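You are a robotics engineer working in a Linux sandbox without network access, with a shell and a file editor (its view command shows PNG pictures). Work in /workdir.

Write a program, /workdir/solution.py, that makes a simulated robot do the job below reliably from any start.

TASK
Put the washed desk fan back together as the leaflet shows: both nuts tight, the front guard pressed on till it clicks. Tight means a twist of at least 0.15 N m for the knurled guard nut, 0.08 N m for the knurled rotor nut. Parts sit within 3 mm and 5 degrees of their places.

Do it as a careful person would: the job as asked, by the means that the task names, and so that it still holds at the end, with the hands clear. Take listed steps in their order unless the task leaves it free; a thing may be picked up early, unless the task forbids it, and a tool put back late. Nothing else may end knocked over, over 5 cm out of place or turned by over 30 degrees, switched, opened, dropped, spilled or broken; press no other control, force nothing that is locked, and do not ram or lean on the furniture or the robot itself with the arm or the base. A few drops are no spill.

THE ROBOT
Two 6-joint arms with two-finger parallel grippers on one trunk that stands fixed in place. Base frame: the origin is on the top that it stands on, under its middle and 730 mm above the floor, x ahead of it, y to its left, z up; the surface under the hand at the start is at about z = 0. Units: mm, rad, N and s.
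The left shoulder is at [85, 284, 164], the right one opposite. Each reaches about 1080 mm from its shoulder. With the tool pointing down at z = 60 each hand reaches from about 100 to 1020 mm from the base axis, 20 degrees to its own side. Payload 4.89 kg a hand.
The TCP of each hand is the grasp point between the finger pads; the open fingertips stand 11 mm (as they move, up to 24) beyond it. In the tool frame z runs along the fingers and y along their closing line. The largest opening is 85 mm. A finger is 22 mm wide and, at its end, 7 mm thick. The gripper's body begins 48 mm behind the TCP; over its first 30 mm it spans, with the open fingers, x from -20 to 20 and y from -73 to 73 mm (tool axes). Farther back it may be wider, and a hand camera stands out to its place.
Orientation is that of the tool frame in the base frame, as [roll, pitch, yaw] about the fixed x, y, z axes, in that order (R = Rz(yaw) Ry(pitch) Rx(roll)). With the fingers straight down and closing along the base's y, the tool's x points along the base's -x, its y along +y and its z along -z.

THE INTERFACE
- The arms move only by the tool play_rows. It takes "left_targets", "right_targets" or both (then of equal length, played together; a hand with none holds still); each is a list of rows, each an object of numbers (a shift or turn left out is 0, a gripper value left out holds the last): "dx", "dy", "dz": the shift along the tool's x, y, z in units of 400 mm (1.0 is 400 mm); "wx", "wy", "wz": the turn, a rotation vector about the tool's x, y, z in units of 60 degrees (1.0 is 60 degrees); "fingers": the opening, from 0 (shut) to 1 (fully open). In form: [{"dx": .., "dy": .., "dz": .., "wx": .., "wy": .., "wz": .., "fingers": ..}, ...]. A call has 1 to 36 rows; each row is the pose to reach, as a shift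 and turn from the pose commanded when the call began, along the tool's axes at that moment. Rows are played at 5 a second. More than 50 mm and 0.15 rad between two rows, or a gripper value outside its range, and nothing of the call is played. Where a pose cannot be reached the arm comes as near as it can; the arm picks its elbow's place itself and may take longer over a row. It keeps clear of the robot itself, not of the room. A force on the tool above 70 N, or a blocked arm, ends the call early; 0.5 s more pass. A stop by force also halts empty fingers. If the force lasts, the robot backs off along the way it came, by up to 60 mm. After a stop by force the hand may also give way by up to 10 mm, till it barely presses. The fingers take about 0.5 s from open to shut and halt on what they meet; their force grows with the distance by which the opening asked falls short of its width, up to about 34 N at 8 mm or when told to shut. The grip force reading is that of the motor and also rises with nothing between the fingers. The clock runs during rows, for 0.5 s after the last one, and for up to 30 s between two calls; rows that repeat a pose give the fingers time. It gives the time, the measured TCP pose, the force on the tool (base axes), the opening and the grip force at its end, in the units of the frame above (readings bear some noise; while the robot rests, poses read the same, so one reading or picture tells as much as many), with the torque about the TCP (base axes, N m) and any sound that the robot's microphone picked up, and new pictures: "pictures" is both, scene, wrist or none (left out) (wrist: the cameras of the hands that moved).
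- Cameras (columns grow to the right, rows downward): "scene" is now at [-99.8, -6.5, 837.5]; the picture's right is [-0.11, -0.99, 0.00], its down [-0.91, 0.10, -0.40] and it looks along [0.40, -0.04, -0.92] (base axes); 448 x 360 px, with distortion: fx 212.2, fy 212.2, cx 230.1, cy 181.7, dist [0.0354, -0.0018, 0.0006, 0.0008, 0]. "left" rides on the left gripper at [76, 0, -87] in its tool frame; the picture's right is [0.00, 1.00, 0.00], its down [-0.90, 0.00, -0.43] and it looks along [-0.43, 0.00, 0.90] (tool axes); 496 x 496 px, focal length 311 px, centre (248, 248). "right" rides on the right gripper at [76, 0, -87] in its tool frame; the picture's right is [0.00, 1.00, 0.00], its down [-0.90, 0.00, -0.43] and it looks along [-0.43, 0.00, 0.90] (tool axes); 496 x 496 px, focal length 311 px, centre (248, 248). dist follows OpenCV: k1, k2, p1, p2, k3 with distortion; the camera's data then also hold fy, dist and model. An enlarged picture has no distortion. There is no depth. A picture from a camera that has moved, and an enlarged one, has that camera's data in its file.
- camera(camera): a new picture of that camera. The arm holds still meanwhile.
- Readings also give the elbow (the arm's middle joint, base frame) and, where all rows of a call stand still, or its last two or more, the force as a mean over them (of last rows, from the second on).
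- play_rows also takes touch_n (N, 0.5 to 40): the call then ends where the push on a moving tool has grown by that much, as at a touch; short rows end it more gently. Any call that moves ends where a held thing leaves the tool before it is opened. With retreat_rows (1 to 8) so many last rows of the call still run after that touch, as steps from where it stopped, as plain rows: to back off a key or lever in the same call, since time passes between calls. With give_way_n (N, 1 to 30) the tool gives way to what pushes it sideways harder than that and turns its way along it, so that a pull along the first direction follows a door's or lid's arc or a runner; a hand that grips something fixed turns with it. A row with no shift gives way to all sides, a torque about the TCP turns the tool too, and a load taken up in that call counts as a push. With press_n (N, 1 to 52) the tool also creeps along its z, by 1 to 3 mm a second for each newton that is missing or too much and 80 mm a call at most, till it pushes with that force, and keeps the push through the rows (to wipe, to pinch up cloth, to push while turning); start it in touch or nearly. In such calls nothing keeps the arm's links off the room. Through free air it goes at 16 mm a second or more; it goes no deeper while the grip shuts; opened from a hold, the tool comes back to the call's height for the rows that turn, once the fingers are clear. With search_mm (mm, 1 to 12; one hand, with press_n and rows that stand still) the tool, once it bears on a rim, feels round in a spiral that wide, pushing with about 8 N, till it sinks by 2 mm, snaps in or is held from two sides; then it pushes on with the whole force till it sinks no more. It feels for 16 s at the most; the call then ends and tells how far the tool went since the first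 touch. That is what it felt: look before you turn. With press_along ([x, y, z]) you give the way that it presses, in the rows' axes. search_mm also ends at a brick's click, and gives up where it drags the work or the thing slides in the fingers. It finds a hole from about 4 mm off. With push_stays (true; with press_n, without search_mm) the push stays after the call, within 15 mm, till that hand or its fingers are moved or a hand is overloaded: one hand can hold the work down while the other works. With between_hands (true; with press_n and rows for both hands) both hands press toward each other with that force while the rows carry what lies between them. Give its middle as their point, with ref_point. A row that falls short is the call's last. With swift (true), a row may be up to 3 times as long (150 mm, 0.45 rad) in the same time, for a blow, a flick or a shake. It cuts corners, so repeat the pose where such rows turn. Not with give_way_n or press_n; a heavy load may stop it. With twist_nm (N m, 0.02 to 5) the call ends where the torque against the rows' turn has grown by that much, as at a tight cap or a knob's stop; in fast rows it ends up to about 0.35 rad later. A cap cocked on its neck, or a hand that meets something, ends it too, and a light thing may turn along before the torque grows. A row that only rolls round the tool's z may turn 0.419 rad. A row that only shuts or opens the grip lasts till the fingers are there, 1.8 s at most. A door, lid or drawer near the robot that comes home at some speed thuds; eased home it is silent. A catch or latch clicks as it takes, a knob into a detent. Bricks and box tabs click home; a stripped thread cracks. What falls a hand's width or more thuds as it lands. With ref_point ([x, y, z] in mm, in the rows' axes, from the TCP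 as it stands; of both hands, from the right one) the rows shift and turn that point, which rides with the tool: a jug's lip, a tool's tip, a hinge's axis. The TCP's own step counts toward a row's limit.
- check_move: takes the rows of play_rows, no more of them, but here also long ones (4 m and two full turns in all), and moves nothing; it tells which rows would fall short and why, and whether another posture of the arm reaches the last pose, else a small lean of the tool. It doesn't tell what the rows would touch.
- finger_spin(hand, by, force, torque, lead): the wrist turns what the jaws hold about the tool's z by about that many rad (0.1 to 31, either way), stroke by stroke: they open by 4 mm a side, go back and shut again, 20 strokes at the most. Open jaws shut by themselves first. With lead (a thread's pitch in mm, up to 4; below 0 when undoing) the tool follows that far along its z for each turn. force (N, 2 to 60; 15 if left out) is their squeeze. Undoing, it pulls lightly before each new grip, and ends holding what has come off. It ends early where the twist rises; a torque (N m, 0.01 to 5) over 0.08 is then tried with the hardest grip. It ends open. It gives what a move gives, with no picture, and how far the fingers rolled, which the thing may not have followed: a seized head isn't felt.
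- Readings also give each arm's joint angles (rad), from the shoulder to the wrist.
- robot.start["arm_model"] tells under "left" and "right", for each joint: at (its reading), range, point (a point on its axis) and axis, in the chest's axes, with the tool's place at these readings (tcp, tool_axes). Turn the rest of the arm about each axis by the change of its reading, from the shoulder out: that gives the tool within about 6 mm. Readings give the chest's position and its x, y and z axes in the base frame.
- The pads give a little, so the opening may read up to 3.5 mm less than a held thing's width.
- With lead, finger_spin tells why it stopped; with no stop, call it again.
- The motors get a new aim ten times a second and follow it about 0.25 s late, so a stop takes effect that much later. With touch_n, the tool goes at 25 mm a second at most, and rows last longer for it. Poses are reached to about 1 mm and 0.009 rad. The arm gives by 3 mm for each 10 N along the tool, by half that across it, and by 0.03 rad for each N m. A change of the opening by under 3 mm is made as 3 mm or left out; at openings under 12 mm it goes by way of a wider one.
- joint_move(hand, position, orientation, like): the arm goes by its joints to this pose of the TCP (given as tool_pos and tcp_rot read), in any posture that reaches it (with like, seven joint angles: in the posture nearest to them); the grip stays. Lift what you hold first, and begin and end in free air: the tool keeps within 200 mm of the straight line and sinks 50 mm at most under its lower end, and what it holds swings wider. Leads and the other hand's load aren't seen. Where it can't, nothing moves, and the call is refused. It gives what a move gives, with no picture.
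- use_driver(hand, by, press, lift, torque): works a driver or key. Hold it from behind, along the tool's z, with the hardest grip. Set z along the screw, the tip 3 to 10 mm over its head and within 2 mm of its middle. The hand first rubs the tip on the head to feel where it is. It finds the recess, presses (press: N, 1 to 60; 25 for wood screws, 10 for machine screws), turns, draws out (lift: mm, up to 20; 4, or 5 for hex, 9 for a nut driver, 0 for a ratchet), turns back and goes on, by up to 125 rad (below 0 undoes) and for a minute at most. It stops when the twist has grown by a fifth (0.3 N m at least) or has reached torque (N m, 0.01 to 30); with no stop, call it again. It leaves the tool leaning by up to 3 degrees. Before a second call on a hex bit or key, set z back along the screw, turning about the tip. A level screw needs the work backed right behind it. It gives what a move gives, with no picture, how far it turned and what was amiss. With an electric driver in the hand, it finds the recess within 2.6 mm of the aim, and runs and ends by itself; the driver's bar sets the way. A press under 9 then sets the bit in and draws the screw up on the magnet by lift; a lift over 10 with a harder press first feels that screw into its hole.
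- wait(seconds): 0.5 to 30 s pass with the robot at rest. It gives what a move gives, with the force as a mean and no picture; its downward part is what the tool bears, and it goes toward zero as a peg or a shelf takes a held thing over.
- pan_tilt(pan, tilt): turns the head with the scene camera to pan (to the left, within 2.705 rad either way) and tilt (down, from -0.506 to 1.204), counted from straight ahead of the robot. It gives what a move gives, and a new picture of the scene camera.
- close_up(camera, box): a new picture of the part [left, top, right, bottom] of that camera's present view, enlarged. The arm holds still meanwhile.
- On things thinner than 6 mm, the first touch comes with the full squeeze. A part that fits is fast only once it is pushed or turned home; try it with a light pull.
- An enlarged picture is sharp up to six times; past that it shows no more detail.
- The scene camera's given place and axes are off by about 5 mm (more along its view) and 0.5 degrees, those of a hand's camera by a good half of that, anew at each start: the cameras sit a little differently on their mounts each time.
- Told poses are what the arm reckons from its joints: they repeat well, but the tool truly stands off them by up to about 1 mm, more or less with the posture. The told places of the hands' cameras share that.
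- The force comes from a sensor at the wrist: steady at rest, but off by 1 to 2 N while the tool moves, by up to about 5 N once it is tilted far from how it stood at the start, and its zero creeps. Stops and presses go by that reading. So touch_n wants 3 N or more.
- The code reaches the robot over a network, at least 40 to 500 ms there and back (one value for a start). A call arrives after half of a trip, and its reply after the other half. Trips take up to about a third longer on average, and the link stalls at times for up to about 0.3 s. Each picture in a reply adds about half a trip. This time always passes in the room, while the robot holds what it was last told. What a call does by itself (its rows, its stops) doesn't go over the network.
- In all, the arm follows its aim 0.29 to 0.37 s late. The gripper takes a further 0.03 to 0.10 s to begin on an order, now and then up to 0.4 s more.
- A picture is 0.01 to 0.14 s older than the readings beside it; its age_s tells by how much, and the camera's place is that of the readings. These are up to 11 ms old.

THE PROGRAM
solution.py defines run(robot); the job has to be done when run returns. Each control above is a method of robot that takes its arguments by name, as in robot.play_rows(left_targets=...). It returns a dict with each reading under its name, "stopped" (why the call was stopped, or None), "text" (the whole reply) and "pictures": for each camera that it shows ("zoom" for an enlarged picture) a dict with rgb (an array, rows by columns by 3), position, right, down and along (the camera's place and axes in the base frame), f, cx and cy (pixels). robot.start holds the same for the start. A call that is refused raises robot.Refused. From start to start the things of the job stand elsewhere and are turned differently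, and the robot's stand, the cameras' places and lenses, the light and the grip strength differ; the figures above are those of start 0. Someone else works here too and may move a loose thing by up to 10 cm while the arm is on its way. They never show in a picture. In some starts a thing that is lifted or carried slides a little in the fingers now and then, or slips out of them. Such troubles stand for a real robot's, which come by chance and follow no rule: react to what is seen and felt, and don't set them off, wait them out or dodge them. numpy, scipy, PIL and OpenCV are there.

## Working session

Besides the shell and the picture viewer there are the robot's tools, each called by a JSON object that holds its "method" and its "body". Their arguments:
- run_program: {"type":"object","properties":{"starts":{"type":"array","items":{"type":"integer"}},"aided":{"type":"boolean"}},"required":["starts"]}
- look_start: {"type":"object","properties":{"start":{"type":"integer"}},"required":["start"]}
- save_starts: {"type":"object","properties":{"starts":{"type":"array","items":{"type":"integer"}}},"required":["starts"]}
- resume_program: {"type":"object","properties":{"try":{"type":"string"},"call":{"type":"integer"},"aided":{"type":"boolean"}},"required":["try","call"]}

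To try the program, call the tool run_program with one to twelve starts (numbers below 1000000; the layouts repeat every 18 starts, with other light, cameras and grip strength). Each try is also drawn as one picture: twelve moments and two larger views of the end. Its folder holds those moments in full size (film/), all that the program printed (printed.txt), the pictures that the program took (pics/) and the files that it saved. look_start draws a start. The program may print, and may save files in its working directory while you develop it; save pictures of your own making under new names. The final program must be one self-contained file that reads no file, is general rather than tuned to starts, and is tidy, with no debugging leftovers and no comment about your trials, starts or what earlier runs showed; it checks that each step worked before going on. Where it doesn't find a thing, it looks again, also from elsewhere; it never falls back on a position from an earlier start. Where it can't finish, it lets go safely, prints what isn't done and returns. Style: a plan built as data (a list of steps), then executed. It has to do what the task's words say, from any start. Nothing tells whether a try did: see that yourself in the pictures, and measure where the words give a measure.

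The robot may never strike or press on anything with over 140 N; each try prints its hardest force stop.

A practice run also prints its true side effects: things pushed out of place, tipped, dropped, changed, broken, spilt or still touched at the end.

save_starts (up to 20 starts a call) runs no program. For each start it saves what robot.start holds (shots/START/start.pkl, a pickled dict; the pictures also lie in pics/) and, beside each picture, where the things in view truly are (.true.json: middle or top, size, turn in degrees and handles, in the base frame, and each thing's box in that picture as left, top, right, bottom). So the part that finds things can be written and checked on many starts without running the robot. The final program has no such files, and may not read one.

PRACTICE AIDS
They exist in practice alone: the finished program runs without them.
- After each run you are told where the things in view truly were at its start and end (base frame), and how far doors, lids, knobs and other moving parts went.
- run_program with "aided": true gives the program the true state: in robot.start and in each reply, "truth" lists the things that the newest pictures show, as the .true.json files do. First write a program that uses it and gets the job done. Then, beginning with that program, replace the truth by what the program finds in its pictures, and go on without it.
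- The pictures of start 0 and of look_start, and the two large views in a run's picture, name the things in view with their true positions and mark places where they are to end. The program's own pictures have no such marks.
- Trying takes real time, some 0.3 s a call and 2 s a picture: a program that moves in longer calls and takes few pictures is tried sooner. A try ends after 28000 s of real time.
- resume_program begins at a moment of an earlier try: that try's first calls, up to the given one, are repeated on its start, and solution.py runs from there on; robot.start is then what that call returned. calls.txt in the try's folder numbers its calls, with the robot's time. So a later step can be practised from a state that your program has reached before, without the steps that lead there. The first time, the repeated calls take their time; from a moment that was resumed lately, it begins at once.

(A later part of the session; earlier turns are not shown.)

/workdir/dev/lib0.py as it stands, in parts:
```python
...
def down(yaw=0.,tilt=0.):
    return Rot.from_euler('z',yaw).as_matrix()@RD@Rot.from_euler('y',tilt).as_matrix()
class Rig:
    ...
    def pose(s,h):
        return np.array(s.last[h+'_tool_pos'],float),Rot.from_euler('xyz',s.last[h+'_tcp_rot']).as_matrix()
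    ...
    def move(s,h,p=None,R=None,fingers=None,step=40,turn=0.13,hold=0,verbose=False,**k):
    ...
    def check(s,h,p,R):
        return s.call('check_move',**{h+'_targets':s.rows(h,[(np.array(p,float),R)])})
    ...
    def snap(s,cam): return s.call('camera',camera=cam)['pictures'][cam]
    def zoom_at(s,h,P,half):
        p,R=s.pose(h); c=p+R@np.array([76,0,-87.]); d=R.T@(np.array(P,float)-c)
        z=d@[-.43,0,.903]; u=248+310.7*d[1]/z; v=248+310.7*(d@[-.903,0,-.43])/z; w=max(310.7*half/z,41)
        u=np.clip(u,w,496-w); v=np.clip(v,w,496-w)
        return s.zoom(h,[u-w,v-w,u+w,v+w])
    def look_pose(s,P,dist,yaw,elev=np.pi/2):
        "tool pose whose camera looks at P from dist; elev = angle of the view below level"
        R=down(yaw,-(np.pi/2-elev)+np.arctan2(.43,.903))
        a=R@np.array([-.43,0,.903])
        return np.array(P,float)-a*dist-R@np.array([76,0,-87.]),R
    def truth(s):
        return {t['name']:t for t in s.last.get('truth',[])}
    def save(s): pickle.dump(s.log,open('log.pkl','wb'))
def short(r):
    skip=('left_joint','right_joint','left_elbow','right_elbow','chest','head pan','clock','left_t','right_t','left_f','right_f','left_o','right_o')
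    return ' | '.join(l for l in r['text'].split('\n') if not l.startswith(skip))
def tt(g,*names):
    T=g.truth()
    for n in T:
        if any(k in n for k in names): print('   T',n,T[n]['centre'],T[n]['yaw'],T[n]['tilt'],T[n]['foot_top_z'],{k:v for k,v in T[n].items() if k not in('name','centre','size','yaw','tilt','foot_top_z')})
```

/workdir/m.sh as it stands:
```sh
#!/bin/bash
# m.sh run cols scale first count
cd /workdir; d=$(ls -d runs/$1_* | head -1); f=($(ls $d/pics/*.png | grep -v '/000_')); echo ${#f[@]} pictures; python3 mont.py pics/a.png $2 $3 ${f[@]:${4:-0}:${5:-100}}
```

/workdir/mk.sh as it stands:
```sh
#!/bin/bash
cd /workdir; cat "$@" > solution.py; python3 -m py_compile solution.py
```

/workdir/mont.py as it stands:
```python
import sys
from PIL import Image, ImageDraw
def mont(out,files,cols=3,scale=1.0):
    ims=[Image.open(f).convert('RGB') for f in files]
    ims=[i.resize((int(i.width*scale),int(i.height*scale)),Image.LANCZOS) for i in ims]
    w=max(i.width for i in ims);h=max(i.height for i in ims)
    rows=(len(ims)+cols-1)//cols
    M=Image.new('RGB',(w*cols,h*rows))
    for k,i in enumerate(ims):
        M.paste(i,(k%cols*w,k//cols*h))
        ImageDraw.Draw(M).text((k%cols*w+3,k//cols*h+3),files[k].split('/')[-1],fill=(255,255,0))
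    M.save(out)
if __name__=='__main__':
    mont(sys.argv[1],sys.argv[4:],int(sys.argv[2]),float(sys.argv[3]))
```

```bash
cd /workdir; cut -c1-300 runs/010_start5/printed.txt | head -90; ./m.sh 010 4 0.8 5
```

```text
[1] t=334.5 left move at [466.  -80.6 131.7] err [ 0.  -0.3 -0.3] rot [3.14 0.   2.44] F [0.0, 0.6, 0.0] T [-0.1, -0.02, -0.03] open 69.5 0.0 stopped None
clock: 336.2
left_tool_pos: [465.9, -80.6, 131.8]
left_tcp_rot: [3.14, 0.0, 2.44]
left_force: [0.3, 0.5, 0.1]
left_mean force: [0.22, 0.5, -0.03]
left_torque: [-0.08, 0.02, -0.03]
left_opening: 69.5
left_finger_force: 0.1
left_joint angles: [0.681, 0.438, 0.0, 1.597, 2.033, 1.573, -0.021]
left_elbow: [195.9, 301.0, 548.8]
right_tool_pos: [400.0, -349.4, 349.9]
right_tcp_rot: [3.14, 0.0, 3.142]
right_force: [0.4, -0.3, -0.6]
right_mean force: [0.58, -0.37, -0.53]
right_torque: [0.07, 0.07, 0.0]
right_opening: 85.2
right_finger_force: 0.0
right_joint angles: [-0.194, -0.412, 0.0, 1.885, 1.473, 1.571, -0.192]
right_elbow: [-105.0, -381.1, 554.1]
chest position: [0.2, 0.1, 164.1]
chest axes: [[1.0, 0.0, 0.0], [0.0, 1.0, 0.0], [0.0, 0.0, 1.0]]
head pan, tilt: [0.075, 1.073]
[3] t=338.0 left move at [465.5 -80.7 132.2] err [-0.5 -0.4  0.2] rot [-3.14  0.    2.44] F [0.2, 1.1, 0.9] T [-0.15, 0.15, -0.01] open 47.6 36.0 stopped None
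left_mean force: [0.2, -0.07, 0.44] | right_mean force: [0.58, -0.39, -0.53]
[5] t=341.5 left move at [465.5 -80.7 132.1] err [-0.5 -0.4  0.1] rot [-3.14  0.    2.44] F [-2.7, 1.6, 10.7] T [0.02, 0.02, -0.07] open 47.6 35.1 stopped None
left_mean force: [-2.39, 2.53, 11.05] | left_still pressing with: 12 | right_mean force: [0.58, -0.37, -0.53]
[6] t=343.2 left pressed at [465.5 -80.8 132.1] err None rot [-3.14  0.    2.44] F [-2.4, 2.6, 11.1] T [-0.01, 0.04, -0.05] open 47.6 35.6 stopped None
[7] t=345.1 left turned at [465.9 -81.  131.7] err None rot [-3.14  0.01  2.4 ] F [-1.2, -0.3, 10.8] T [-0.07, 0.04, 0.11] open 47.2 34.6 stopped None
left_mean force: [-1.56, -0.37, 12.04] | left_still pressing with: 12 | right_mean force: [0.58, -0.37, -0.59]
[8] t=346.2 left rest at [465.9 -81.  131.7] err None rot [-3.14  0.01  2.4 ] F [-1.8, 0.0, 12.8] T [-0.09, 0.07, 0.08] open 47.2 34.3 stopped None
   T desk fan stand [466.0, -80.0, 83.0] 172.0 0 [0.0, 165.0] {}
   T knurled guard nut [466.0, -80.0, 114.0] -93.0 0 [108.0, 121.0] {}
[10] t=348.4 left turned at [466.  -81.1 131.2] err None rot [3.14 0.01 2.34] F [-1.0, -0.5, 10.1] T [-0.27, 0.16, 0.1] open 46.8 33.2 stopped None
left_mean force: [-1.71, -0.18, 12.6] | left_still pressing with: 12 | right_mean force: [0.55, -0.39, -0.52]
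[11] t=349.6 left rest at [466.  -81.1 131.2] err None rot [3.14 0.01 2.34] F [-1.6, -0.7, 12.0] T [-0.03, 0.02, 0.01] open 46.8 32.9 stopped None
   T desk fan stand [466.0, -80.0, 83.0] 172.0 0 [0.0, 165.0] {}
   T knurled guard nut [466.0, -80.0, 114.0] -93.0 0 [108.0, 121.0] {}
[13] t=351.7 left turned at [466.1 -81.2 131.1] err None rot [-3.14  0.01  2.29] F [-1.3, -1.1, 10.6] T [-0.06, 0.1, 0.3] open 46.4 32.8 stopped None
left_mean force: [-1.85, -0.67, 11.91] | left_still pressing with: 12 | right_mean force: [0.57, -0.44, -0.54]
[14] t=352.9 left rest at [466.1 -81.2 131.1] err None rot [-3.14  0.01  2.29] F [-1.9, -1.4, 11.7] T [-0.06, 0.08, 0.2] open 46.4 33.1 stopped None
   T desk fan stand [466.0, -80.0, 83.0] 172.0 0 [0.0, 165.0] {}
   T knurled guard nut [466.0, -80.0, 114.0] -95.0 0 [108.0, 121.0] {}
[16] t=355.1 left turned at [466.2 -81.3 131. ] err None rot [-3.14  0.    2.24] F [-1.5, -0.5, 13.2] T [0.08, 0.05, 0.24] open 46.4 32.7 stopped None
left_mean force: [-1.66, -0.82, 12.1] | left_still pressing with: 12 | right_mean force: [0.55, -0.44, -0.55]
[17] t=356.3 left rest at [466.1 -81.3 130.9] err None rot [-3.14  0.    2.24] F [-1.1, -0.3, 11.6] T [0.04, 0.1, 0.24] open 46.4 32.7 stopped None
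   T desk fan stand [466.0, -80.0, 83.0] 172.0 0 [0.0, 165.0] {}
   T knurled guard nut [466.0, -80.0, 114.0] -98.0 0 [108.0, 121.0] {}
[19] t=358.4 left turned at [466.1 -81.3 130.9] err None rot [3.14 0.   2.2 ] F [-1.9, -0.3, 12.7] T [-0.24, 0.16, 0.4] open 46.4 32.9 stopped None
left_mean force: [-1.97, -0.18, 12.59] | left_still pressing with: 12 | right_mean force: [0.58, -0.41, -0.57]
[20] t=359.6 left rest at [466.1 -81.3 130.8] err None rot [-3.14  0.    2.19] F [-2.0, -0.5, 12.6] T [-0.18, 0.19, 0.23] open 46.4 31.9 stopped None
   T desk fan stand [466.0, -80.0, 83.0] 172.0 0 [0.0, 165.0] {}
   T knurled guard nut [466.0, -80.0, 114.0] -100.0 0 [108.0, 121.0] {}
[22] t=361.9 left turned at [466.1 -81.3 130.7] err None rot [-3.14  0.01  2.15] F [-1.3, -1.3, 10.9] T [-0.15, 0.24, 0.52] open 46.4 33.3 stopped None
left_mean force: [-1.67, -1.06, 11.88] | left_still pressing with: 12 | right_mean force: [0.57, -0.4, -0.58]
[23] t=363.1 left rest at [466.2 -81.3 130.6] err None rot [-3.14  0.01  2.14] F [-1.9, -1.9, 10.4] T [-0.21, 0.08, 0.36] open 46.4 32.6 stopped None
   T desk fan stand [466.0, -80.0, 83.0] 172.0 0 [0.0, 165.0] {}
   T knurled guard nut [466.0, -80.0, 114.0] -103.0 0 [108.0, 121.0] {}
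Traceback (most recent call last):
  File "solution.py", line 84, in run
    g.move(h,fingers=66,hold=3); g.move(h,[*c[:2],300],pictures='wrist'); tt(g,'guard nut','stand')
    ~~~~~~^^^^^^^^^^^^^^^^^^^^^
  File "solution.py", line 42, in move
    s.cmd[h]=m; raise RuntimeError('SHORT'+r['text'])
                ^^^^^^^^^^^^^^^^^^^^^^^^^^^^^^^^^^^^^
RuntimeError: SHORTclock: 365.3
left_tool_pos: [466.0, -80.4, 124.9]
left_tcp_rot: [3.138, 0.0, 2.131]
left_force: [0.5, 0.4, 0.3]
left_mean force: [0.14, 0.28, 2.57]
left_torque: [-0.12, 0.07, 0.01]
left_opening: 66.8
left_finger_force: 0.2
left_joint angles: [0.681, 0.443, 0.0, 1.606, 2.051, 1.574, -0.33]
left_elbow: [197.2, 300.0, 548.1]
right_tool_pos: [400.0, -349.5, 349.9]
right_tcp_rot: [3.14, 0.0, 3.142]
right_force: [0.5, -0.4, -0.6]
right_mean force: [0.57, -0.42, -0.57]
right_torque: [0.07, 0.08, 0.0]
right_opening: 85.2
right_finger_force: 0.0
right_joint angles: [-0.194, -0.412, 0.0, 1.885, 1.471, 1.571, -0.192]
right_elbow: [-105.0, -381.1, 554.1]
left joints allow a turn about the tool's z of: [2.618, -3.316]
chest position: [0.2, 0.1, 164.1]
7 pictures
```

```bash
cd /workdir; cat > dev/e6.py <<'E'
def run(robot):
    g=Rig(robot); h='left'
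    try:
        c=np.array([466,-80.3,132.])
        g.move(h,[*c[:2],300],pictures='wrist'); tt(g,'guard nut','stand')
        g.move(h,[330,300,330],down(0))
        h='right'; P=np.array([396,-298,13.])
        for yaw,el in ((0,89),(20,30),(-50,30),(-100,30)):
            p,R=g.look_pose(P,240,np.radians(yaw),np.radians(el))
            t=g.check(h,p,R)['text']; print(p,t)
            if 'every' not in t: continue
            g.move(h,[*p[:2],250],R); g.move(h,p,R); g.zoom_at(h,P,75);g.zoom_at(h,P,35); g.move(h,[*p[:2],250],R)
        P=np.array([234,-63,30.])
        for yaw,el in ((90,25),):
            p,R=g.look_pose(P,290,np.radians(yaw),np.radians(el))
            t=g.check(h,p,R)['text']; print(p,t)
            if 'every' not in t: continue
            g.move(h,[*p[:2],250],R); g.move(h,p,R); g.zoom_at(h,P,100);g.zoom_at(h,P+[0,0,20],40); g.move(h,[*p[:2],250],R)
    finally: g.save()
E
./mk.sh dev/lib0.py dev/e6.py
```

```text
(no output)
```

{"method": "resume_program", "body": {"try": "009_start5", "call": 83, "aided": true}}

```text
start 5: the program ran to its end; ended at 358 s after 22 calls; force stops 0; side effects: none; picture: runs/011_start5/film.png
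truly, at the start (base frame, mm): desk fan stand middle [470.0, -84.0, 83.0], turned -178.0 degrees; white back guard middle [318.0, 296.0, 20.0], turned -79.0 degrees; fan rotor middle [396.0, -298.0, 13.0], turned -72.0 degrees; knurled guard nut middle [297.0, 460.0, 7.0], turned -88.0 degrees; knurled rotor nut middle [390.0, 430.0, 10.0], turned 9.0 degrees; blue front guard middle [234.0, -63.0, 30.0], turned -72.0 degrees; leaflet middle [543.0, 344.0, 133.0], turned -88.0 degrees; domino middle [595.0, -30.0, 4.0], turned -122.0 degrees; domino middle [650.0, -15.0, 4.0], turned -82.0 degrees; domino middle [580.0, -165.0, 4.0], turned 10.0 degrees; domino middle [600.0, -100.0, 4.0], turned -69.0 degrees; harmonica middle [540.0, -315.0, 11.0], turned -98.0 degrees; domino middle [640.0, -145.0, 4.0], turned -20.0 degrees; pack of cards middle [630.0, -280.0, 10.0], turned -78.0 degrees; domino middle [655.0, -210.0, 4.0], turned 5.0 degrees; domino middle [655.0, -85.0, 4.0], turned -104.0 degrees
truly, at the end (base frame, mm): desk fan stand middle [466.0, -80.0, 83.0], turned 172.0 degrees; white back guard middle [465.0, -81.0, 125.0], turned -91.0 degrees; fan rotor middle [396.0, -298.0, 13.0], turned -72.0 degrees; knurled guard nut middle [466.0, -80.0, 114.0], turned -93.0 degrees; knurled rotor nut middle [390.0, 430.0, 10.0], turned 9.0 degrees; blue front guard middle [234.0, -63.0, 30.0], turned -72.0 degrees; harmonica middle [540.0, -315.0, 11.0], turned -98.0 degrees; domino middle [580.0, -165.0, 4.0], turned 10.0 degrees; leaflet middle [543.0, 344.0, 133.0], turned -88.0 degrees; domino middle [600.0, -100.0, 4.0], turned -69.0 degrees; pack of cards middle [630.0, -280.0, 10.0], turned -78.0 degrees; domino middle [640.0, -145.0, 4.0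], turned -20.0 degrees; domino middle [655.0, -210.0, 4.0], turned 5.0 degrees; domino middle [595.0, -30.0, 4.0], turned -122.0 degrees; succulent middle [625.0, -400.0, 53.0], turned -90.0 degrees; domino middle [655.0, -85.0, 4.0], turned -104.0 degrees
0.01, -0.02] open 69.5 0.1 stopped None
   T desk fan stand [466.0, -80.0, 83.0] 172.0 0 [0.0, 165.0] {}
   T knurled guard nut [466.0, -80.0, 114.0] -93.0 0 [108.0, 121.0] {}
[2] t=338.4 left move at [329.5 299.3 329.3] err [-0.5 -0.7 -0.7] rot [-3.14  0.    3.14] F [0.3, 0.1, 0.1] T [-0.03, 0.02, 0.0] open 69.5 0.0 stopped None
[ 424.96 -298.    142.34] every row is in reach
[4] t=340.2 right move at [ 424.4 -297.8  249.3] err [-0.56  0.2  -0.7 ] rot [-3.14 -0.43 -3.14] F [0.2, -0.8, -0.7] T [0.13, 0.03, -0.04] open 85.2 0.0 stopped None
[5] t=341.6 right move at [ 424.9 -298.   142.4] err [-0.06  0.    0.06] rot [ 3.14 -0.43 -3.14] F [0.1, -1.6, -1.1] T [0.24, 0.04, -0.09] open 85.2 0.1 stopped None
[8] t=343.6 right move at [ 425.  -298.1  250.2] err [ 0.04 -0.1   0.2 ] rot [ 3.14 -0.42  3.14] F [0.4, -0.4, -0.8] T [0.08, 0.09, -0.04] open 85.2 0.1 stopped None
[ 305.84 -330.82  104.44] right hand would fall short: row 1 (row 1: the arm would meet the robot's body; short by 33.0 mm and 0.192 rad; no clear posture reaches the last pose from here; it does with the tool turned by [-0.209, 0.122, -0.105] rad about the base axes)
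[ 334.33 -224.5   104.44] every row is in reach
[11] t=347.0 right move at [ 334.3 -224.2  250.3] err [-0.03  0.3   0.3 ] rot [3.14 0.6  2.26] F [-0.8, -0.8, 0.4] T [0.1, -0.05, 0.15] open 85.2 0.1 stopped None
[12] t=348.7 right move at [ 333.8 -224.7  104.7] err [-0.53 -0.2   0.26] rot [3.14 0.6  2.27] F [-0.7, -0.9, 0.8] T [0.14, -0.01, 0.14] open 85.2 0.1 stopped None
[15] t=350.9 right move at [ 333.8 -224.6  250. ] err [-0.53 -0.1   0.  ] rot [3.14 0.6  2.27] F [-0.5, -1.6, -0.3] T [0.15, -0.04, 0.15] open 85.2 0.1 stopped None
[ 412.66 -203.51  104.44] every row is in reach
[17] t=353.3 right move at [ 412.4 -203.8  250.3] err [-0.26 -0.29  0.3 ] rot [3.14 0.6  1.39] F [-0.7, -1.3, -0.6] T [0.1, -0.07, 0.09] open 85.2 0.0 stopped None
[18] t=355.0 right move at [ 412.7 -204.1  107.2] err [ 0.04 -0.59  2.76] rot [3.13 0.59 1.39] F [-1.1, -6.0, 10.1] T [0.78, -0.42, -0.02] open 85.2 0.3 stopped None
[21] t=357.2 right move at [ 412.7 -203.5  249.6] err [ 0.04  0.01 -0.4 ] rot [3.14 0.6  1.39] F [-0.2, -1.9, -0.4] T [0.2, -0.02, 0.02] open 85.2 0.0 stopped None
[ 234.   -211.88  133.86] right hand would fall short: row 1 (row 1: joint 6 at its end (1 is at the shoulder); short by 135.0 mm and 1.885 rad; no clear posture reaches the last pose from here; it does with the tool turned by [-0.262, 0.0, 0.0] rad about the base axes)
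```

```bash
cd /workdir; grep -v "move at" runs/011_start5/printed.txt | cut -c1-300 | head -20; ./m.sh 011 4 0.8
```

```text
   T desk fan stand [466.0, -80.0, 83.0] 172.0 0 [0.0, 165.0] {}
   T knurled guard nut [466.0, -80.0, 114.0] -93.0 0 [108.0, 121.0] {}
[ 424.96 -298.    142.34] every row is in reach
[ 305.84 -330.82  104.44] right hand would fall short: row 1 (row 1: the arm would meet the robot's body; short by 33.0 mm and 0.192 rad; no clear posture reaches the last pose from here; it does with the tool turned by [-0.209, 0.122, -0.105] rad about the base axes)
[ 334.33 -224.5   104.44] every row is in reach
[ 412.66 -203.51  104.44] every row is in reach
[ 234.   -211.88  133.86] right hand would fall short: row 1 (row 1: joint 6 at its end (1 is at the shoulder); short by 135.0 mm and 1.885 rad; no clear posture reaches the last pose from here; it does with the tool turned by [-0.262, 0.0, 0.0] rad about the base axes)
8 pictures
```

View /workdir/pics/a.png

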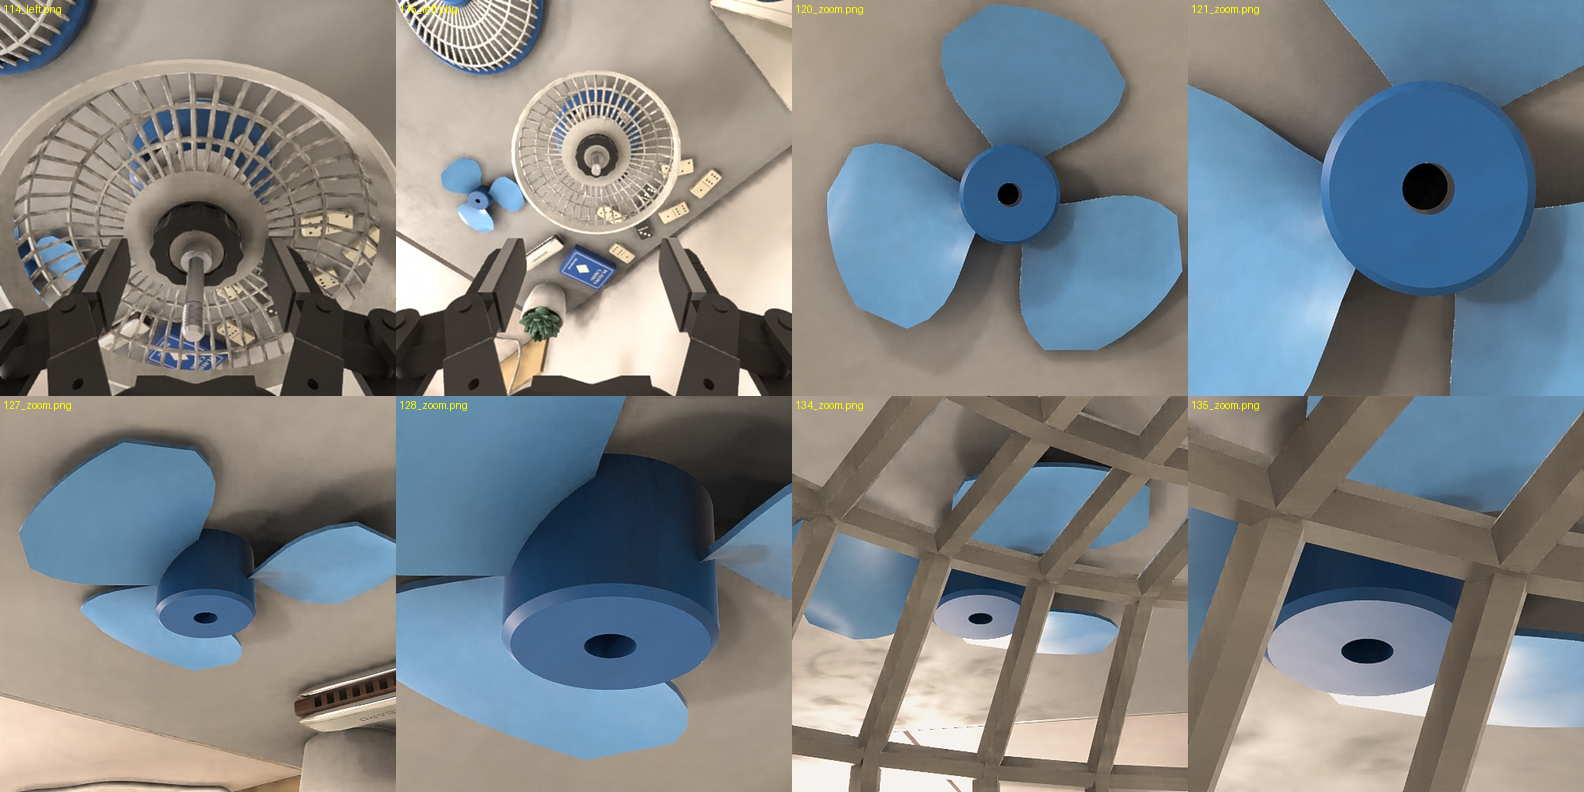

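```bash
cd /workdir; cat > dev/e7.py <<'E'
def run(robot):
    g=Rig(robot); h='left'
    try:
        st=np.array([466,-80.3,0.])
        g.move(h,st+[0,0,300])
        g.move(h,[330,300,330],down(0))
        h='right'; P=np.array([396,-298,0.])
        g.move(h,P+[0,0,100],down(0),fingers=46)
        for yaw in (0,10,20,30,40,50,60):
            g.move(h,P+[0,0,52],down(np.radians(yaw))); g.move(h,P+[0,0,25],step=2,touch_n=3); print('yaw',yaw,'tipz',g.pose(h)[0][2]-21.5)
            g.move(h,P+[0,0,52])
        g.snap(h); tt(g,'rotor')
        P=np.array(g.truth()['fan rotor']['centre'])*[1,1,0]
        g.move(h,P+[0,0,55],down(0)); g.move(h,P+[0,0,41],touch_n=3); g.move(h,fingers=0,hold=3,pictures='wrist'); tt(g,'rotor')
        g.move(h,P+[0,0,240],pictures='wrist'); tt(g,'rotor')
        g.move(h,st+[0,0,240]); g.move(h,st+[0,0,212],pictures='wrist'); tt(g,'rotor','stand')
        r=g.move(h,st+[0,0,160],step=2,touch_n=4,pictures='wrist'); tt(g,'rotor','stand')
        if g.pose(h)[0][2]>190:
            r=g.move(h,hold=2,press_n=10,search_mm=5,pictures='wrist'); print(short(r)); tt(g,'rotor','stand')
        g.move(h,fingers=46,hold=3); g.move(h,st+[0,0,260],pictures='wrist');  tt(g,'rotor','stand')
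        g.move(h,[400,-350,330])
        h='left'; P=np.array([390,430,0.]); R=down(np.radians(-10))
        g.move(h,P+[0,0,100],R,fingers=48); g.move(h,P+[0,0,28],touch_n=4);  g.move(h,fingers=0,hold=3,pictures='wrist'); tt(g,'rotor nut')
        g.move(h,P+[0,0,260]); st=np.array(g.truth().get('desk fan stand',{'centre':st})['centre'])*[1,1,0]
        g.move(h,[380,100,260]); g.move(h,st+[0,0,260],down(np.radians(-30))); g.move(h,st+[0,0,200],pictures='wrist'); tt(g,'rotor','stand')
        r=g.move(h,st+[0,0,170],step=2,touch_n=4,pictures='wrist'); tt(g,'rotor','stand')
    finally: g.save()
E
./mk.sh dev/lib0.py dev/e7.py
```

```text
(no output)
```

{"method": "resume_program", "body": {"try": "009_start5", "call": 83, "aided": true}}

```text
start 5: the program ran to its end; ended at 422 s after 43 calls; force stops 0; side effects: df knob is still touched; picture: runs/012_start5/film.png
truly, at the start (base frame, mm): desk fan stand middle [470.0, -84.0, 83.0], turned -178.0 degrees; white back guard middle [318.0, 296.0, 20.0], turned -79.0 degrees; fan rotor middle [396.0, -298.0, 13.0], turned -72.0 degrees; knurled guard nut middle [297.0, 460.0, 7.0], turned -88.0 degrees; knurled rotor nut middle [390.0, 430.0, 10.0], turned 9.0 degrees; blue front guard middle [234.0, -63.0, 30.0], turned -72.0 degrees; leaflet middle [543.0, 344.0, 133.0], turned -88.0 degrees; domino middle [595.0, -30.0, 4.0], turned -122.0 degrees; domino middle [650.0, -15.0, 4.0], turned -82.0 degrees; domino middle [580.0, -165.0, 4.0], turned 10.0 degrees; domino middle [600.0, -100.0, 4.0], turned -69.0 degrees; harmonica middle [540.0, -315.0, 11.0], turned -98.0 degrees; domino middle [640.0, -145.0, 4.0], turned -20.0 degrees; pack of cards middle [630.0, -280.0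, 10.0], turned -78.0 degrees; domino middle [655.0, -210.0, 4.0], turned 5.0 degrees; domino middle [655.0, -85.0, 4.0], turned -104.0 degrees
truly, at the end (base frame, mm): desk fan stand middle [466.0, -80.0, 83.0], turned 172.0 degrees; white back guard middle [465.0, -81.0, 125.0], turned -91.0 degrees; fan rotor middle [320.0, -259.0, 13.0], turned -68.0 degrees; knurled guard nut middle [466.0, -80.0, 114.0], turned -93.0 degrees; knurled rotor nut middle [466.0, -81.0, 173.0], turned -12.0 degrees; blue front guard middle [234.0, -63.0, 30.0], turned -72.0 degrees; domino middle [600.0, -100.0, 4.0], turned -69.0 degrees; domino middle [595.0, -30.0, 4.0], turned -122.0 degrees; domino middle [580.0, -165.0, 4.0], turned 10.0 degrees; domino middle [640.0, -145.0, 4.0], turned -20.0 degrees; domino middle [655.0, -85.0, 4.0], turned -104.0 degrees; domino middle [650.0, -15.0, 4.0], turned -82.0 degrees; domino middle [655.0, -210.0, 4.0], turned 5.0 degrees; harmonica middle [540.0, -315.0, 11.0], turned -98.0 degrees; pack of cards middle [630.0, -280.0, 10.0], turned -78.0 degrees; succulent middle [625.0, -400.0, 53.0], turned -90.0 degrees
0] {}
[33] t=399.6 right move at [466.5 -80.2 189. ] err [-0.1  0.1  0.1] rot [-3.14  0.    3.14] F [-0.3, -0.8, 0.0] T [0.13, -0.04, 0.01] open 46.0 0.1 stopped None
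[34] t=400.8 right move at [465.1 -80.3 259.6] err [-0.9  0.  -0.4] rot [-3.14  0.    3.14] F [0.7, -0.6, -0.6] T [0.08, 0.1, 0.0] open 46.0 0.0 stopped None
   T desk fan stand [466.0, -80.0, 83.0] 172.0 0 [0.0, 165.0] {}
   T fan rotor [320.0, -259.0, 13.0] -68.0 0 [0.0, 26.0] {}
[35] t=403.4 right move at [ 398.3 -350.3  329.7] err [-1.7 -0.3 -0.3] rot [3.14 0.01 3.14] F [0.1, -0.5, -0.3] T [0.08, 0.03, 0.0] open 46.0 0.0 stopped None
[36] t=405.6 left move at [389.4 429.   99.5] err [-0.6 -1.  -0.5] rot [-3.14  0.    2.97] F [0.5, 0.2, -0.2] T [-0.05, 0.05, 0.01] open 48.4 0.1 stopped None
[37] t=409.3 left move at [389.2 429.1  27.7] err [-0.8 -0.9 -0.3] rot [-3.14  0.    2.97] F [0.3, 0.6, -0.3] T [-0.08, 0.05, -0.01] open 48.4 0.0 stopped None
[38] t=411.2 left move at [389.2 429.1  27.8] err [-0.8 -0.9 -0.2] rot [-3.14  0.    2.97] F [0.5, 0.6, 0.2] T [-0.08, 0.08, -0.02] open 31.2 35.4 stopped None
   T knurled rotor nut [390.0, 429.0, 10.0] 8.0 0 [0.0, 20.0] {}
[39] t=413.3 left move at [389.  429.  259.2] err [-1.  -1.  -0.8] rot [-3.14  0.    2.97] F [0.4, 0.5, -1.2] T [-0.08, 0.06, -0.02] open 31.2 35.3 stopped None
[40] t=416.2 left move at [379.2  99.5 259.8] err [-0.8 -0.5 -0.2] rot [-3.14  0.    2.97] F [0.3, 1.3, -0.3] T [-0.2, 0.05, 0.0] open 31.2 35.5 stopped None
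[41] t=418.0 left move at [465.1 -80.5 260.8] err [-0.9 -0.5  0.8] rot [-3.14  0.    2.62] F [0.1, 0.6, -0.8] T [-0.08, 0.05, -0.02] open 31.2 35.3 stopped None
[42] t=419.3 left move at [465.6 -80.6 200.9] err [-0.4 -0.6  0.9] rot [-3.14  0.    2.62] F [0.1, 0.4, -0.2] T [-0.05, 0.01, 0.0] open 31.2 35.5 stopped None
   T desk fan stand [466.0, -80.0, 83.0] 172.0 0 [0.0, 165.0] {}
   T fan rotor [320.0, -259.0, 13.0] -68.0 0 [0.0, 26.0] {}
   T knurled rotor nut [466.0, -81.0, 183.0] -12.0 0 [173.0, 194.0] {}
[43] t=421.6 left move at [465.4 -80.6 190.9] err [-0.6 -0.6 20.9] rot [-3.14  0.    2.62] F [-0.1, 1.0, 0.5] T [-0.06, 0.05, 0.01] open 31.2 35.4 stopped stopped in row 8 (left hand): the force on the tool changed by as much as was asked; the commanded pose now lies on the row's line, as far along as the tool got
   T desk fan stand [466.0, -80.0, 83.0] 172.0 0 [0.0, 165.0] {}
   T fan rotor [320.0, -259.0, 13.0] -68.0 0 [0.0, 26.0] {}
   T knurled rotor nut [466.0, -81.0, 173.0] -12.0 0 [163.0, 184.0] {}
```

```bash
cd /workdir; cat > p.sh <<'E'
#!/bin/bash
cd /workdir; sed 's/stopped in row.*changed by as much as was asked.*/TOUCH/' runs/$1_*/printed.txt | cut -c1-${2:-260}
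E
chmod +x p.sh; ./p.sh 012 | awk '/yaw/{print;next} /T fan/{s=1} s'; ./m.sh 012 4 0.8 1; tail -1 runs/012*/calls.txt
```

```text
yaw 0 tipz 3.5
yaw 10 tipz 3.5
yaw 20 tipz 3.5
yaw 30 tipz 4.300000000000001
yaw 40 tipz 3.6000000000000014
yaw 50 tipz 3.6999999999999993
yaw 60 tipz 3.6999999999999993
   T fan rotor [319.0, -245.0, 13.0] -68.0 0 [0.0, 26.0] {}
[26] t=385.5 right move at [ 319.1 -245.    54.8] err [ 0.1  0.  -0.2] rot [-3.14  0.    3.14] F [0.3, -0.7, -0.6] T [0.11, 0.03, -0.01] open 46.0 0.0 stopped None
[27] t=387.0 right move at [ 318.6 -244.7   47.4] err [-0.4  0.3  6.4] rot [3.14 0.   3.14] F [0.2, -1.3, 1.5] T [0.19, 0.03, 0.01] open 46.0 0.2 stopped TOUCH
[28] t=389.2 right move at [ 319.2 -245.3   49.7] err [ 0.6 -0.6  2.3] rot [3.14 0.   3.14] F [-2.0, -0.1, 8.7] T [0.09, 0.14, 0.03] open 0.0 25.7 stopped None
   T fan rotor [320.0, -259.0, 13.0] -68.0 0 [0.0, 26.0] {}
[29] t=390.6 right move at [ 319.1 -245.3  134.9] err [   0.1   -0.3 -105.1] rot [3.14 0.01 3.14] F [0.4, -0.3, -0.8] T [0.06, 0.07, -0.01] open 0.0 29.1 stopped stopped in row 3 (right hand): the held thing left the tool; the commanded pose is now the measure
   T fan rotor [320.0, -259.0, 13.0] -68.0 0 [0.0, 26.0] {}
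[30] t=392.9 right move at [466.4 -80.3 240.2] err [0.4 0.  0.2] rot [-3.14  0.    3.14] F [0.1, -0.9, -0.5] T [0.13, -0.01, 0.0] open 0.0 29.3 stopped None
[31] t=394.0 right move at [466.4 -80.4 212. ] err [ 0.4 -0.1  0. ] rot [-3.14  0.    3.14] F [0.6, -0.5, -0.7] T [0.06, 0.08, 0.02] open 0.0 28.7 stopped None
   T desk fan stand [466.0, -80.0, 83.0] 172.0 0 [0.0, 165.0] {}
   T fan rotor [320.0, -259.0, 13.0] -68.0 0 [0.0, 26.0] {}
[32] t=397.6 right move at [466.6 -80.3 188.9] err [ 0.6  0.  28.9] rot [-3.14  0.    3.14] F [0.1, -0.7, 0.6] T [0.08, 0.01, 0.02] open 0.0 26.0 stopped TOUCH
   T desk fan stand [466.0, -80.0, 82.0] 172.0 0 [0.0, 165.0] {}
   T fan rotor [320.0, -259.0, 13.0] -68.0 0 [0.0, 26.0] {}
[33] t=399.6 right move at [466.5 -80.2 189. ] err [-0.1  0.1  0.1] rot [-3.14  0.    3.14] F [-0.3, -0.8, 0.0] T [0.13, -0.04, 0.01] open 46.0 0.1 stopped None
[34] t=400.8 right move at [465.1 -80.3 259.6] err [-0.9  0.  -0.4] rot [-3.14  0.    3.14] F [0.7, -0.6, -0.6] T [0.08, 0.1, 0.0] open 46.0 0.0 stopped None
   T desk fan stand [466.0, -80.0, 83.0] 172.0 0 [0.0, 165.0] {}
   T fan rotor [320.0, -259.0, 13.0] -68.0 0 [0.0, 26.0] {}
[35] t=403.4 right move at [ 398.3 -350.3  329.7] err [-1.7 -0.3 -0.3] rot [3.14 0.01 3.14] F [0.1, -0.5, -0.3] T [0.08, 0.03, 0.0] open 46.0 0.0 stopped None
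[36] t=405.6 left move at [389.4 429.   99.5] err [-0.6 -1.  -0.5] rot [-3.14  0.    2.97] F [0.5, 0.2, -0.2] T [-0.05, 0.05, 0.01] open 48.4 0.1 stopped None
[37] t=409.3 left move at [389.2 429.1  27.7] err [-0.8 -0.9 -0.3] rot [-3.14  0.    2.97] F [0.3, 0.6, -0.3] T [-0.08, 0.05, -0.01] open 48.4 0.0 stopped None
[38] t=411.2 left move at [389.2 429.1  27.8] err [-0.8 -0.9 -0.2] rot [-3.14  0.    2.97] F [0.5, 0.6, 0.2] T [-0.08, 0.08, -0.02] open 31.2 35.4 stopped None
   T knurled rotor nut [390.0, 429.0, 10.0] 8.0 0 [0.0, 20.0] {}
[39] t=413.3 left move at [389.  429.  259.2] err [-1.  -1.  -0.8] rot [-3.14  0.    2.97] F [0.4, 0.5, -1.2] T [-0.08, 0.06, -0.02] open 31.2 35.3 stopped None
[40] t=416.2 left move at [379.2  99.5 259.8] err [-0.8 -0.5 -0.2] rot [-3.14  0.    2.97] F [0.3, 1.3, -0.3] T [-0.2, 0.05, 0.0] open 31.2 35.5 stopped None
[41] t=418.0 left move at [465.1 -80.5 260.8] err [-0.9 -0.5  0.8] rot [-3.14  0.    2.62] F [0.1, 0.6, -0.8] T [-0.08, 0.05, -0.02] open 31.2 35.3 stopped None
[42] t=419.3 left move at [465.6 -80.6 200.9] err [-0.4 -0.6  0.9] rot [-3.14  0.    2.62] F [0.1, 0.4, -0.2] T [-0.05, 0.01, 0.0] open 31.2 35.5 stopped None
   T desk fan stand [466.0, -80.0, 83.0] 172.0 0 [0.0, 165.0] {}
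   T fan rotor [320.0, -259.0, 13.0] -68.0 0 [0.0, 26.0] {}
   T knurled rotor nut [466.0, -81.0, 183.0] -12.0 0 [173.0, 194.0] {}
[43] t=421.6 left move at [465.4 -80.6 190.9] err [-0.6 -0.6 20.9] rot [-3.14  0.    2.62] F [-0.1, 1.0, 0.5] T [-0.06, 0.05, 0.01] open 31.2 35.4 stopped TOUCH
   T desk fan stand [466.0, -80.0, 83.0] 172.0 0 [0.0, 165.0] {}
   T fan rotor [320.0, -259.0, 13.0] -68.0 0 [0.0, 26.0] {}
   T knurled rotor nut [466.0, -81.0, 173.0] -12.0 0 [163.0, 184.0] {}
10 pictures
126 421.6 s play_rows
```

View /workdir/pics/a.png

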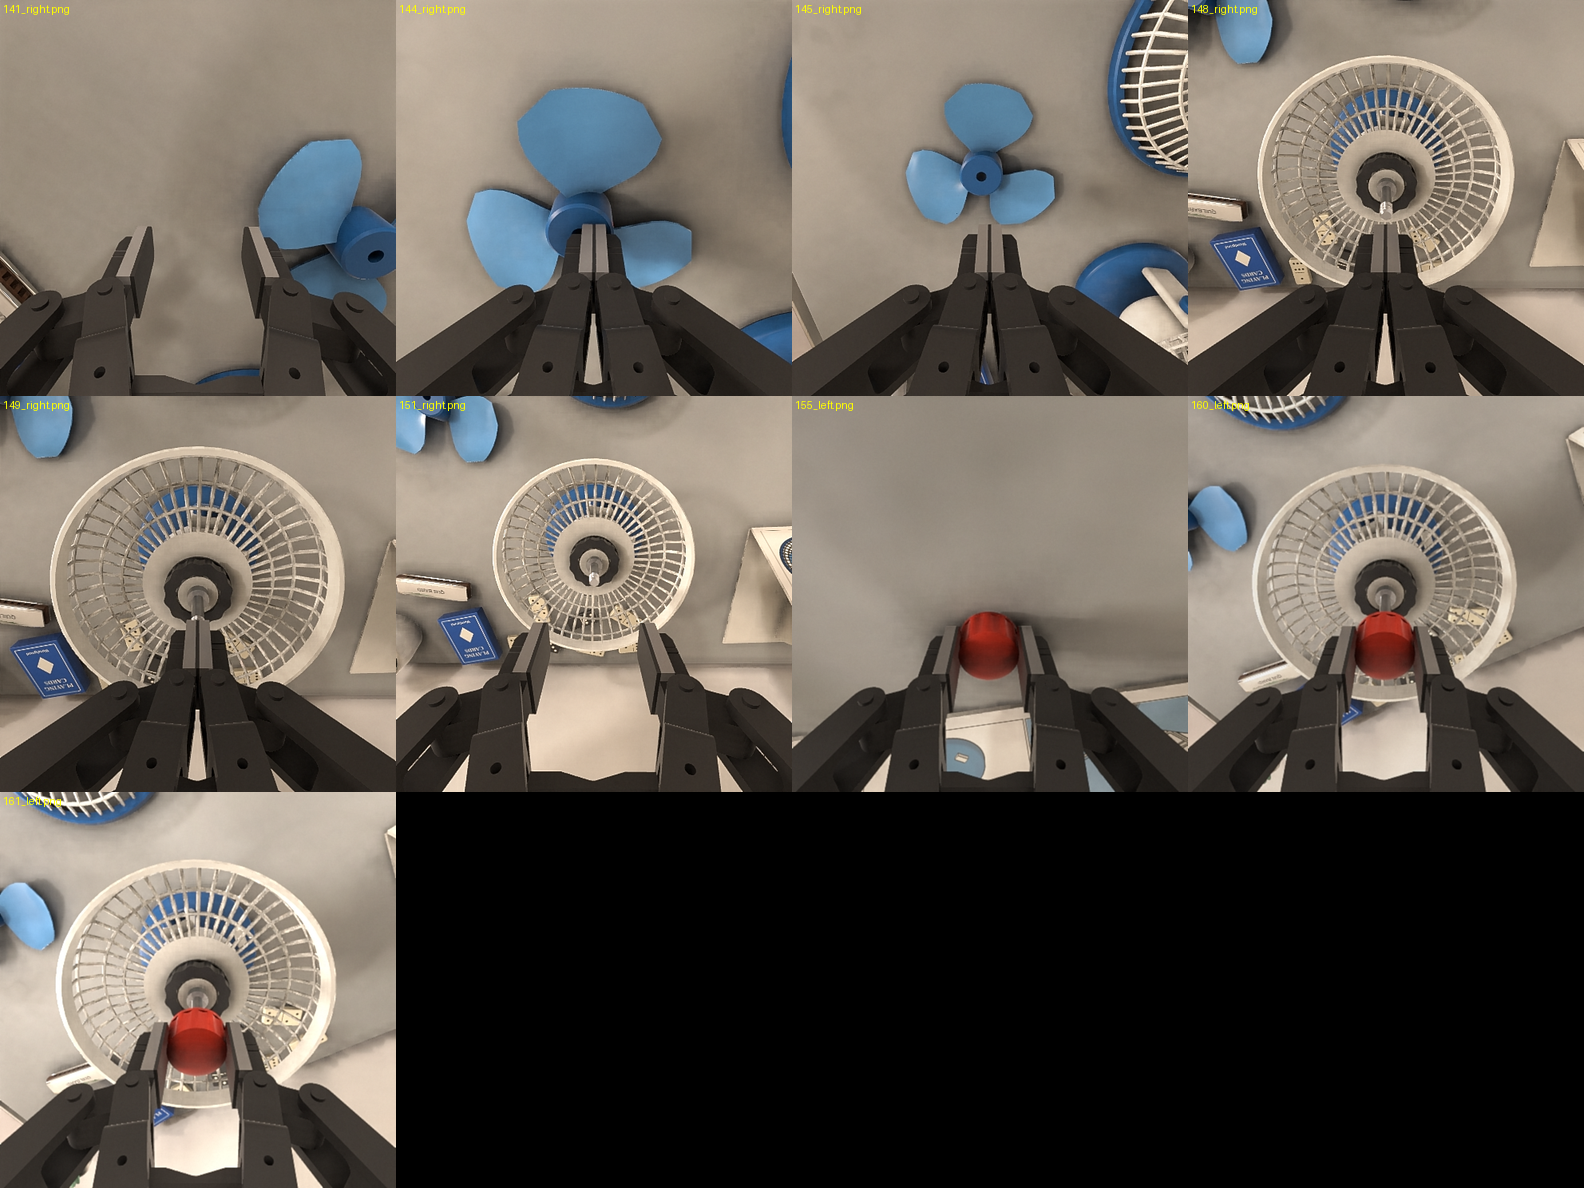

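```bash
cd /workdir; cat >> dev/lib0.py <<'E'
def hover(g,h,name,z,R,fingers):
    P=None
    for k in range(5):
        g.snap(h); T=g.truth()
        if name not in T: g.snap('scene'); T=g.truth()
        Q=np.array(T[name]['centre'])*[1,1,0]
        if P is not None and np.linalg.norm(P-Q)<1.5: return Q
        P=Q; print('  hover',name,P); g.move(h,P+[0,0,z],R,fingers=fingers,hold=1)
    return P
E
cat > dev/e7.py <<'E'
def run(robot):
    g=Rig(robot); h='left'
    try:
        st=np.array([466,-80.3,0.])
        g.move(h,st+[0,0,300])
        g.move(h,[330,300,330],down(0))
        h='right'; P=hover(g,h,'fan rotor',110,down(0),46)
        P=hover(g,h,'fan rotor',55,down(0),46)
        for yaw in (0,15,30,45):
            g.move(h,P+[0,0,52],down(np.radians(yaw))); g.move(h,P+[0,0,25],step=2,touch_n=3); print('yaw',yaw,'tipz',g.pose(h)[0][2]-21.5); g.snap(h); tt(g,'fan rotor')
            g.move(h,P+[0,0,52])
            P=hover(g,h,'fan rotor',55,None,46)
        P=hover(g,h,'fan rotor',55,down(0),46)
        g.move(h,P+[0,0,41],touch_n=3); g.move(h,fingers=0,hold=3,pictures='wrist'); tt(g,'fan rotor')
        g.move(h,P+[0,0,240],pictures='wrist'); tt(g,'fan rotor')
        g.move(h,st+[0,0,240]); g.move(h,st+[0,0,212],pictures='wrist'); tt(g,'fan rotor','stand')
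        r=g.move(h,st+[0,0,160],step=2,touch_n=4,pictures='wrist'); tt(g,'fan rotor','stand')
        if g.pose(h)[0][2]>190:
            r=g.move(h,hold=2,press_n=10,search_mm=5,pictures='wrist'); print(short(r)); tt(g,'fan rotor','stand')
        g.move(h,fingers=46,hold=3); g.move(h,st+[0,0,260],pictures='wrist');  tt(g,'fan rotor','stand')
        g.move(h,[400,-350,330])
        h='left'; R=down(np.radians(-10)); P=hover(g,h,'knurled rotor nut',60,R,48)
        g.move(h,P+[0,0,28],touch_n=4);  g.move(h,fingers=0,hold=3,pictures='wrist'); tt(g,'rotor nut')
        g.move(h,P+[0,0,260]); 
        g.move(h,[380,100,260]); g.move(h,st+[0,0,260],down(np.radians(-30))); st=hover(g,h,'desk fan stand',205,None,None); tt(g,'rotor','stand')
        r=g.move(h,st+[0,0,170],step=2,touch_n=4,pictures='wrist'); tt(g,'rotor','stand')
    finally: g.save()
E
./mk.sh dev/lib0.py dev/e7.py
```

```text
(no output)
```

{"method": "resume_program", "body": {"try": "009_start5", "call": 83, "aided": true}}

```text
start 5: the program ran to its end; ended at 411 s after 62 calls; force stops 0; side effects: df knob is still touched; picture: runs/013_start5/film.png
truly, at the start (base frame, mm): desk fan stand middle [470.0, -84.0, 83.0], turned -178.0 degrees; white back guard middle [318.0, 296.0, 20.0], turned -79.0 degrees; fan rotor middle [396.0, -298.0, 13.0], turned -72.0 degrees; knurled guard nut middle [297.0, 460.0, 7.0], turned -88.0 degrees; knurled rotor nut middle [390.0, 430.0, 10.0], turned 9.0 degrees; blue front guard middle [234.0, -63.0, 30.0], turned -72.0 degrees; leaflet middle [543.0, 344.0, 133.0], turned -88.0 degrees; domino middle [595.0, -30.0, 4.0], turned -122.0 degrees; domino middle [650.0, -15.0, 4.0], turned -82.0 degrees; domino middle [580.0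, -165.0, 4.0], turned 10.0 degrees; domino middle [600.0, -100.0, 4.0], turned -69.0 degrees; harmonica middle [540.0, -315.0, 11.0], turned -98.0 degrees; domino middle [640.0, -145.0, 4.0], turned -20.0 degrees; pack of cards middle [630.0, -280.0, 10.0], turned -78.0 degrees; domino middle [655.0, -210.0, 4.0], turned 5.0 degrees; domino middle [655.0, -85.0, 4.0], turned -104.0 degrees
truly, at the end (base frame, mm): desk fan stand middle [466.0, -80.0, 83.0], turned 172.0 degrees; white back guard middle [465.0, -81.0, 125.0], turned -91.0 degrees; fan rotor middle [326.0, -247.0, 13.0], turned -67.0 degrees; knurled guard nut middle [466.0, -80.0, 114.0], turned -93.0 degrees; knurled rotor nut middle [466.0, -81.0, 173.0], turned -12.0 degrees; blue front guard middle [234.0, -63.0, 30.0], turned -72.0 degrees; domino middle [600.0, -100.0, 4.0], turned -69.0 degrees; domino middle [595.0, -30.0, 4.0], turned -122.0 degrees; domino middle [580.0, -165.0, 4.0], turned 10.0 degrees; domino middle [640.0, -145.0, 4.0], turned -20.0 degrees; domino middle [655.0, -85.0, 4.0], turned -104.0 degrees; domino middle [650.0, -15.0, 4.0], turned -82.0 degrees; domino middle [655.0, -210.0, 4.0], turned 5.0 degrees; harmonica middle [540.0, -315.0, 11.0], turned -98.0 degrees; pack of cards middle [630.0, -280.0, 10.0], turned -78.0 degrees; succulent middle [625.0, -400.0, 53.0], turned -90.0 degrees
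 rot [3.14 0.   3.14] F [0.2, -1.3, -0.4] T [0.18, 0.04, 0.02] open 46.0 0.1 stopped None
[49] t=389.8 right move at [465.7 -80.7 259.4] err [-0.3 -0.4 -0.6] rot [3.14 0.   3.14] F [-0.1, -0.9, -1.0] T [0.14, -0.03, -0.01] open 46.0 0.1 stopped None
   T desk fan stand [466.0, -80.0, 83.0] 172.0 0 [0.0, 165.0] {}
   T fan rotor [326.0, -247.0, 13.0] -67.0 0 [0.0, 26.0] {}
[50] t=392.3 right move at [ 399.5 -350.5  329.2] err [-0.5 -0.5 -0.8] rot [ 3.14  0.   -3.14] F [-0.2, 0.0, -0.2] T [0.0, -0.01, 0.01] open 46.0 0.0 stopped None
  hover knurled rotor nut [390. 430.   0.]
[52] t=395.2 left move at [389.5 429.   60.1] err [-0.5 -1.   0.1] rot [3.14 0.   2.97] F [0.1, 0.7, 0.1] T [-0.09, 0.01, 0.0] open 48.4 0.0 stopped None
[54] t=397.6 left move at [389.5 429.1  27.4] err [-0.5 -0.9 -0.6] rot [3.14 0.   2.97] F [0.0, 0.5, 0.0] T [-0.09, 0.01, 0.01] open 48.4 0.0 stopped None
[55] t=399.5 left move at [389.4 429.1  27.4] err [-0.6 -0.9 -0.6] rot [3.14 0.   2.97] F [0.2, 0.8, 0.3] T [-0.11, 0.03, 0.01] open 31.2 35.4 stopped None
   T knurled rotor nut [390.0, 429.0, 10.0] 8.0 0 [0.0, 20.0] {}
[56] t=401.6 left move at [389.3 429.1 259.2] err [-0.7 -0.9 -0.8] rot [3.14 0.   2.97] F [0.2, 0.0, -1.1] T [-0.01, 0.04, -0.04] open 31.2 34.8 stopped None
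[57] t=404.5 left move at [378.8  99.4 259.6] err [-1.2 -0.6 -0.4] rot [-3.14  0.    2.97] F [0.1, 0.7, -0.4] T [-0.11, 0.04, -0.01] open 31.2 35.6 stopped None
[58] t=406.4 left move at [465.2 -80.9 260.3] err [-0.8 -0.6  0.3] rot [-3.14  0.    2.62] F [0.0, 0.8, -0.9] T [-0.14, 0.0, -0.01] open 31.2 35.8 stopped None
  hover desk fan stand [466. -80.   0.]
[60] t=408.1 left move at [465.1 -80.7 206.1] err [-0.9 -0.7  1.1] rot [-3.14  0.    2.62] F [0.5, 0.6, 0.0] T [-0.09, 0.07, 0.01] open 31.2 35.0 stopped None
   T desk fan stand [466.0, -80.0, 83.0] 172.0 0 [0.0, 165.0] {}
   T fan rotor [326.0, -247.0, 13.0] -67.0 0 [0.0, 26.0] {}
   T knurled rotor nut [466.0, -81.0, 189.0] -12.0 0 [179.0, 199.0] {}
[62] t=411.2 left move at [465.4 -80.7 190.1] err [-0.6 -0.7 20.1] rot [-3.14  0.    2.62] F [-0.1, 1.1, -0.4] T [-0.08, 0.01, -0.01] open 31.2 35.3 stopped stopped in row 11 (left hand): the force on the tool changed by as much as was asked; the commanded pose now lies on the row's line, as far along as the tool got
   T desk fan stand [466.0, -80.0, 83.0] 172.0 0 [0.0, 165.0] {}
   T fan rotor [326.0, -247.0, 13.0] -67.0 0 [0.0, 26.0] {}
   T knurled rotor nut [466.0, -81.0, 173.0] -12.0 0 [163.0, 183.0] {}
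```

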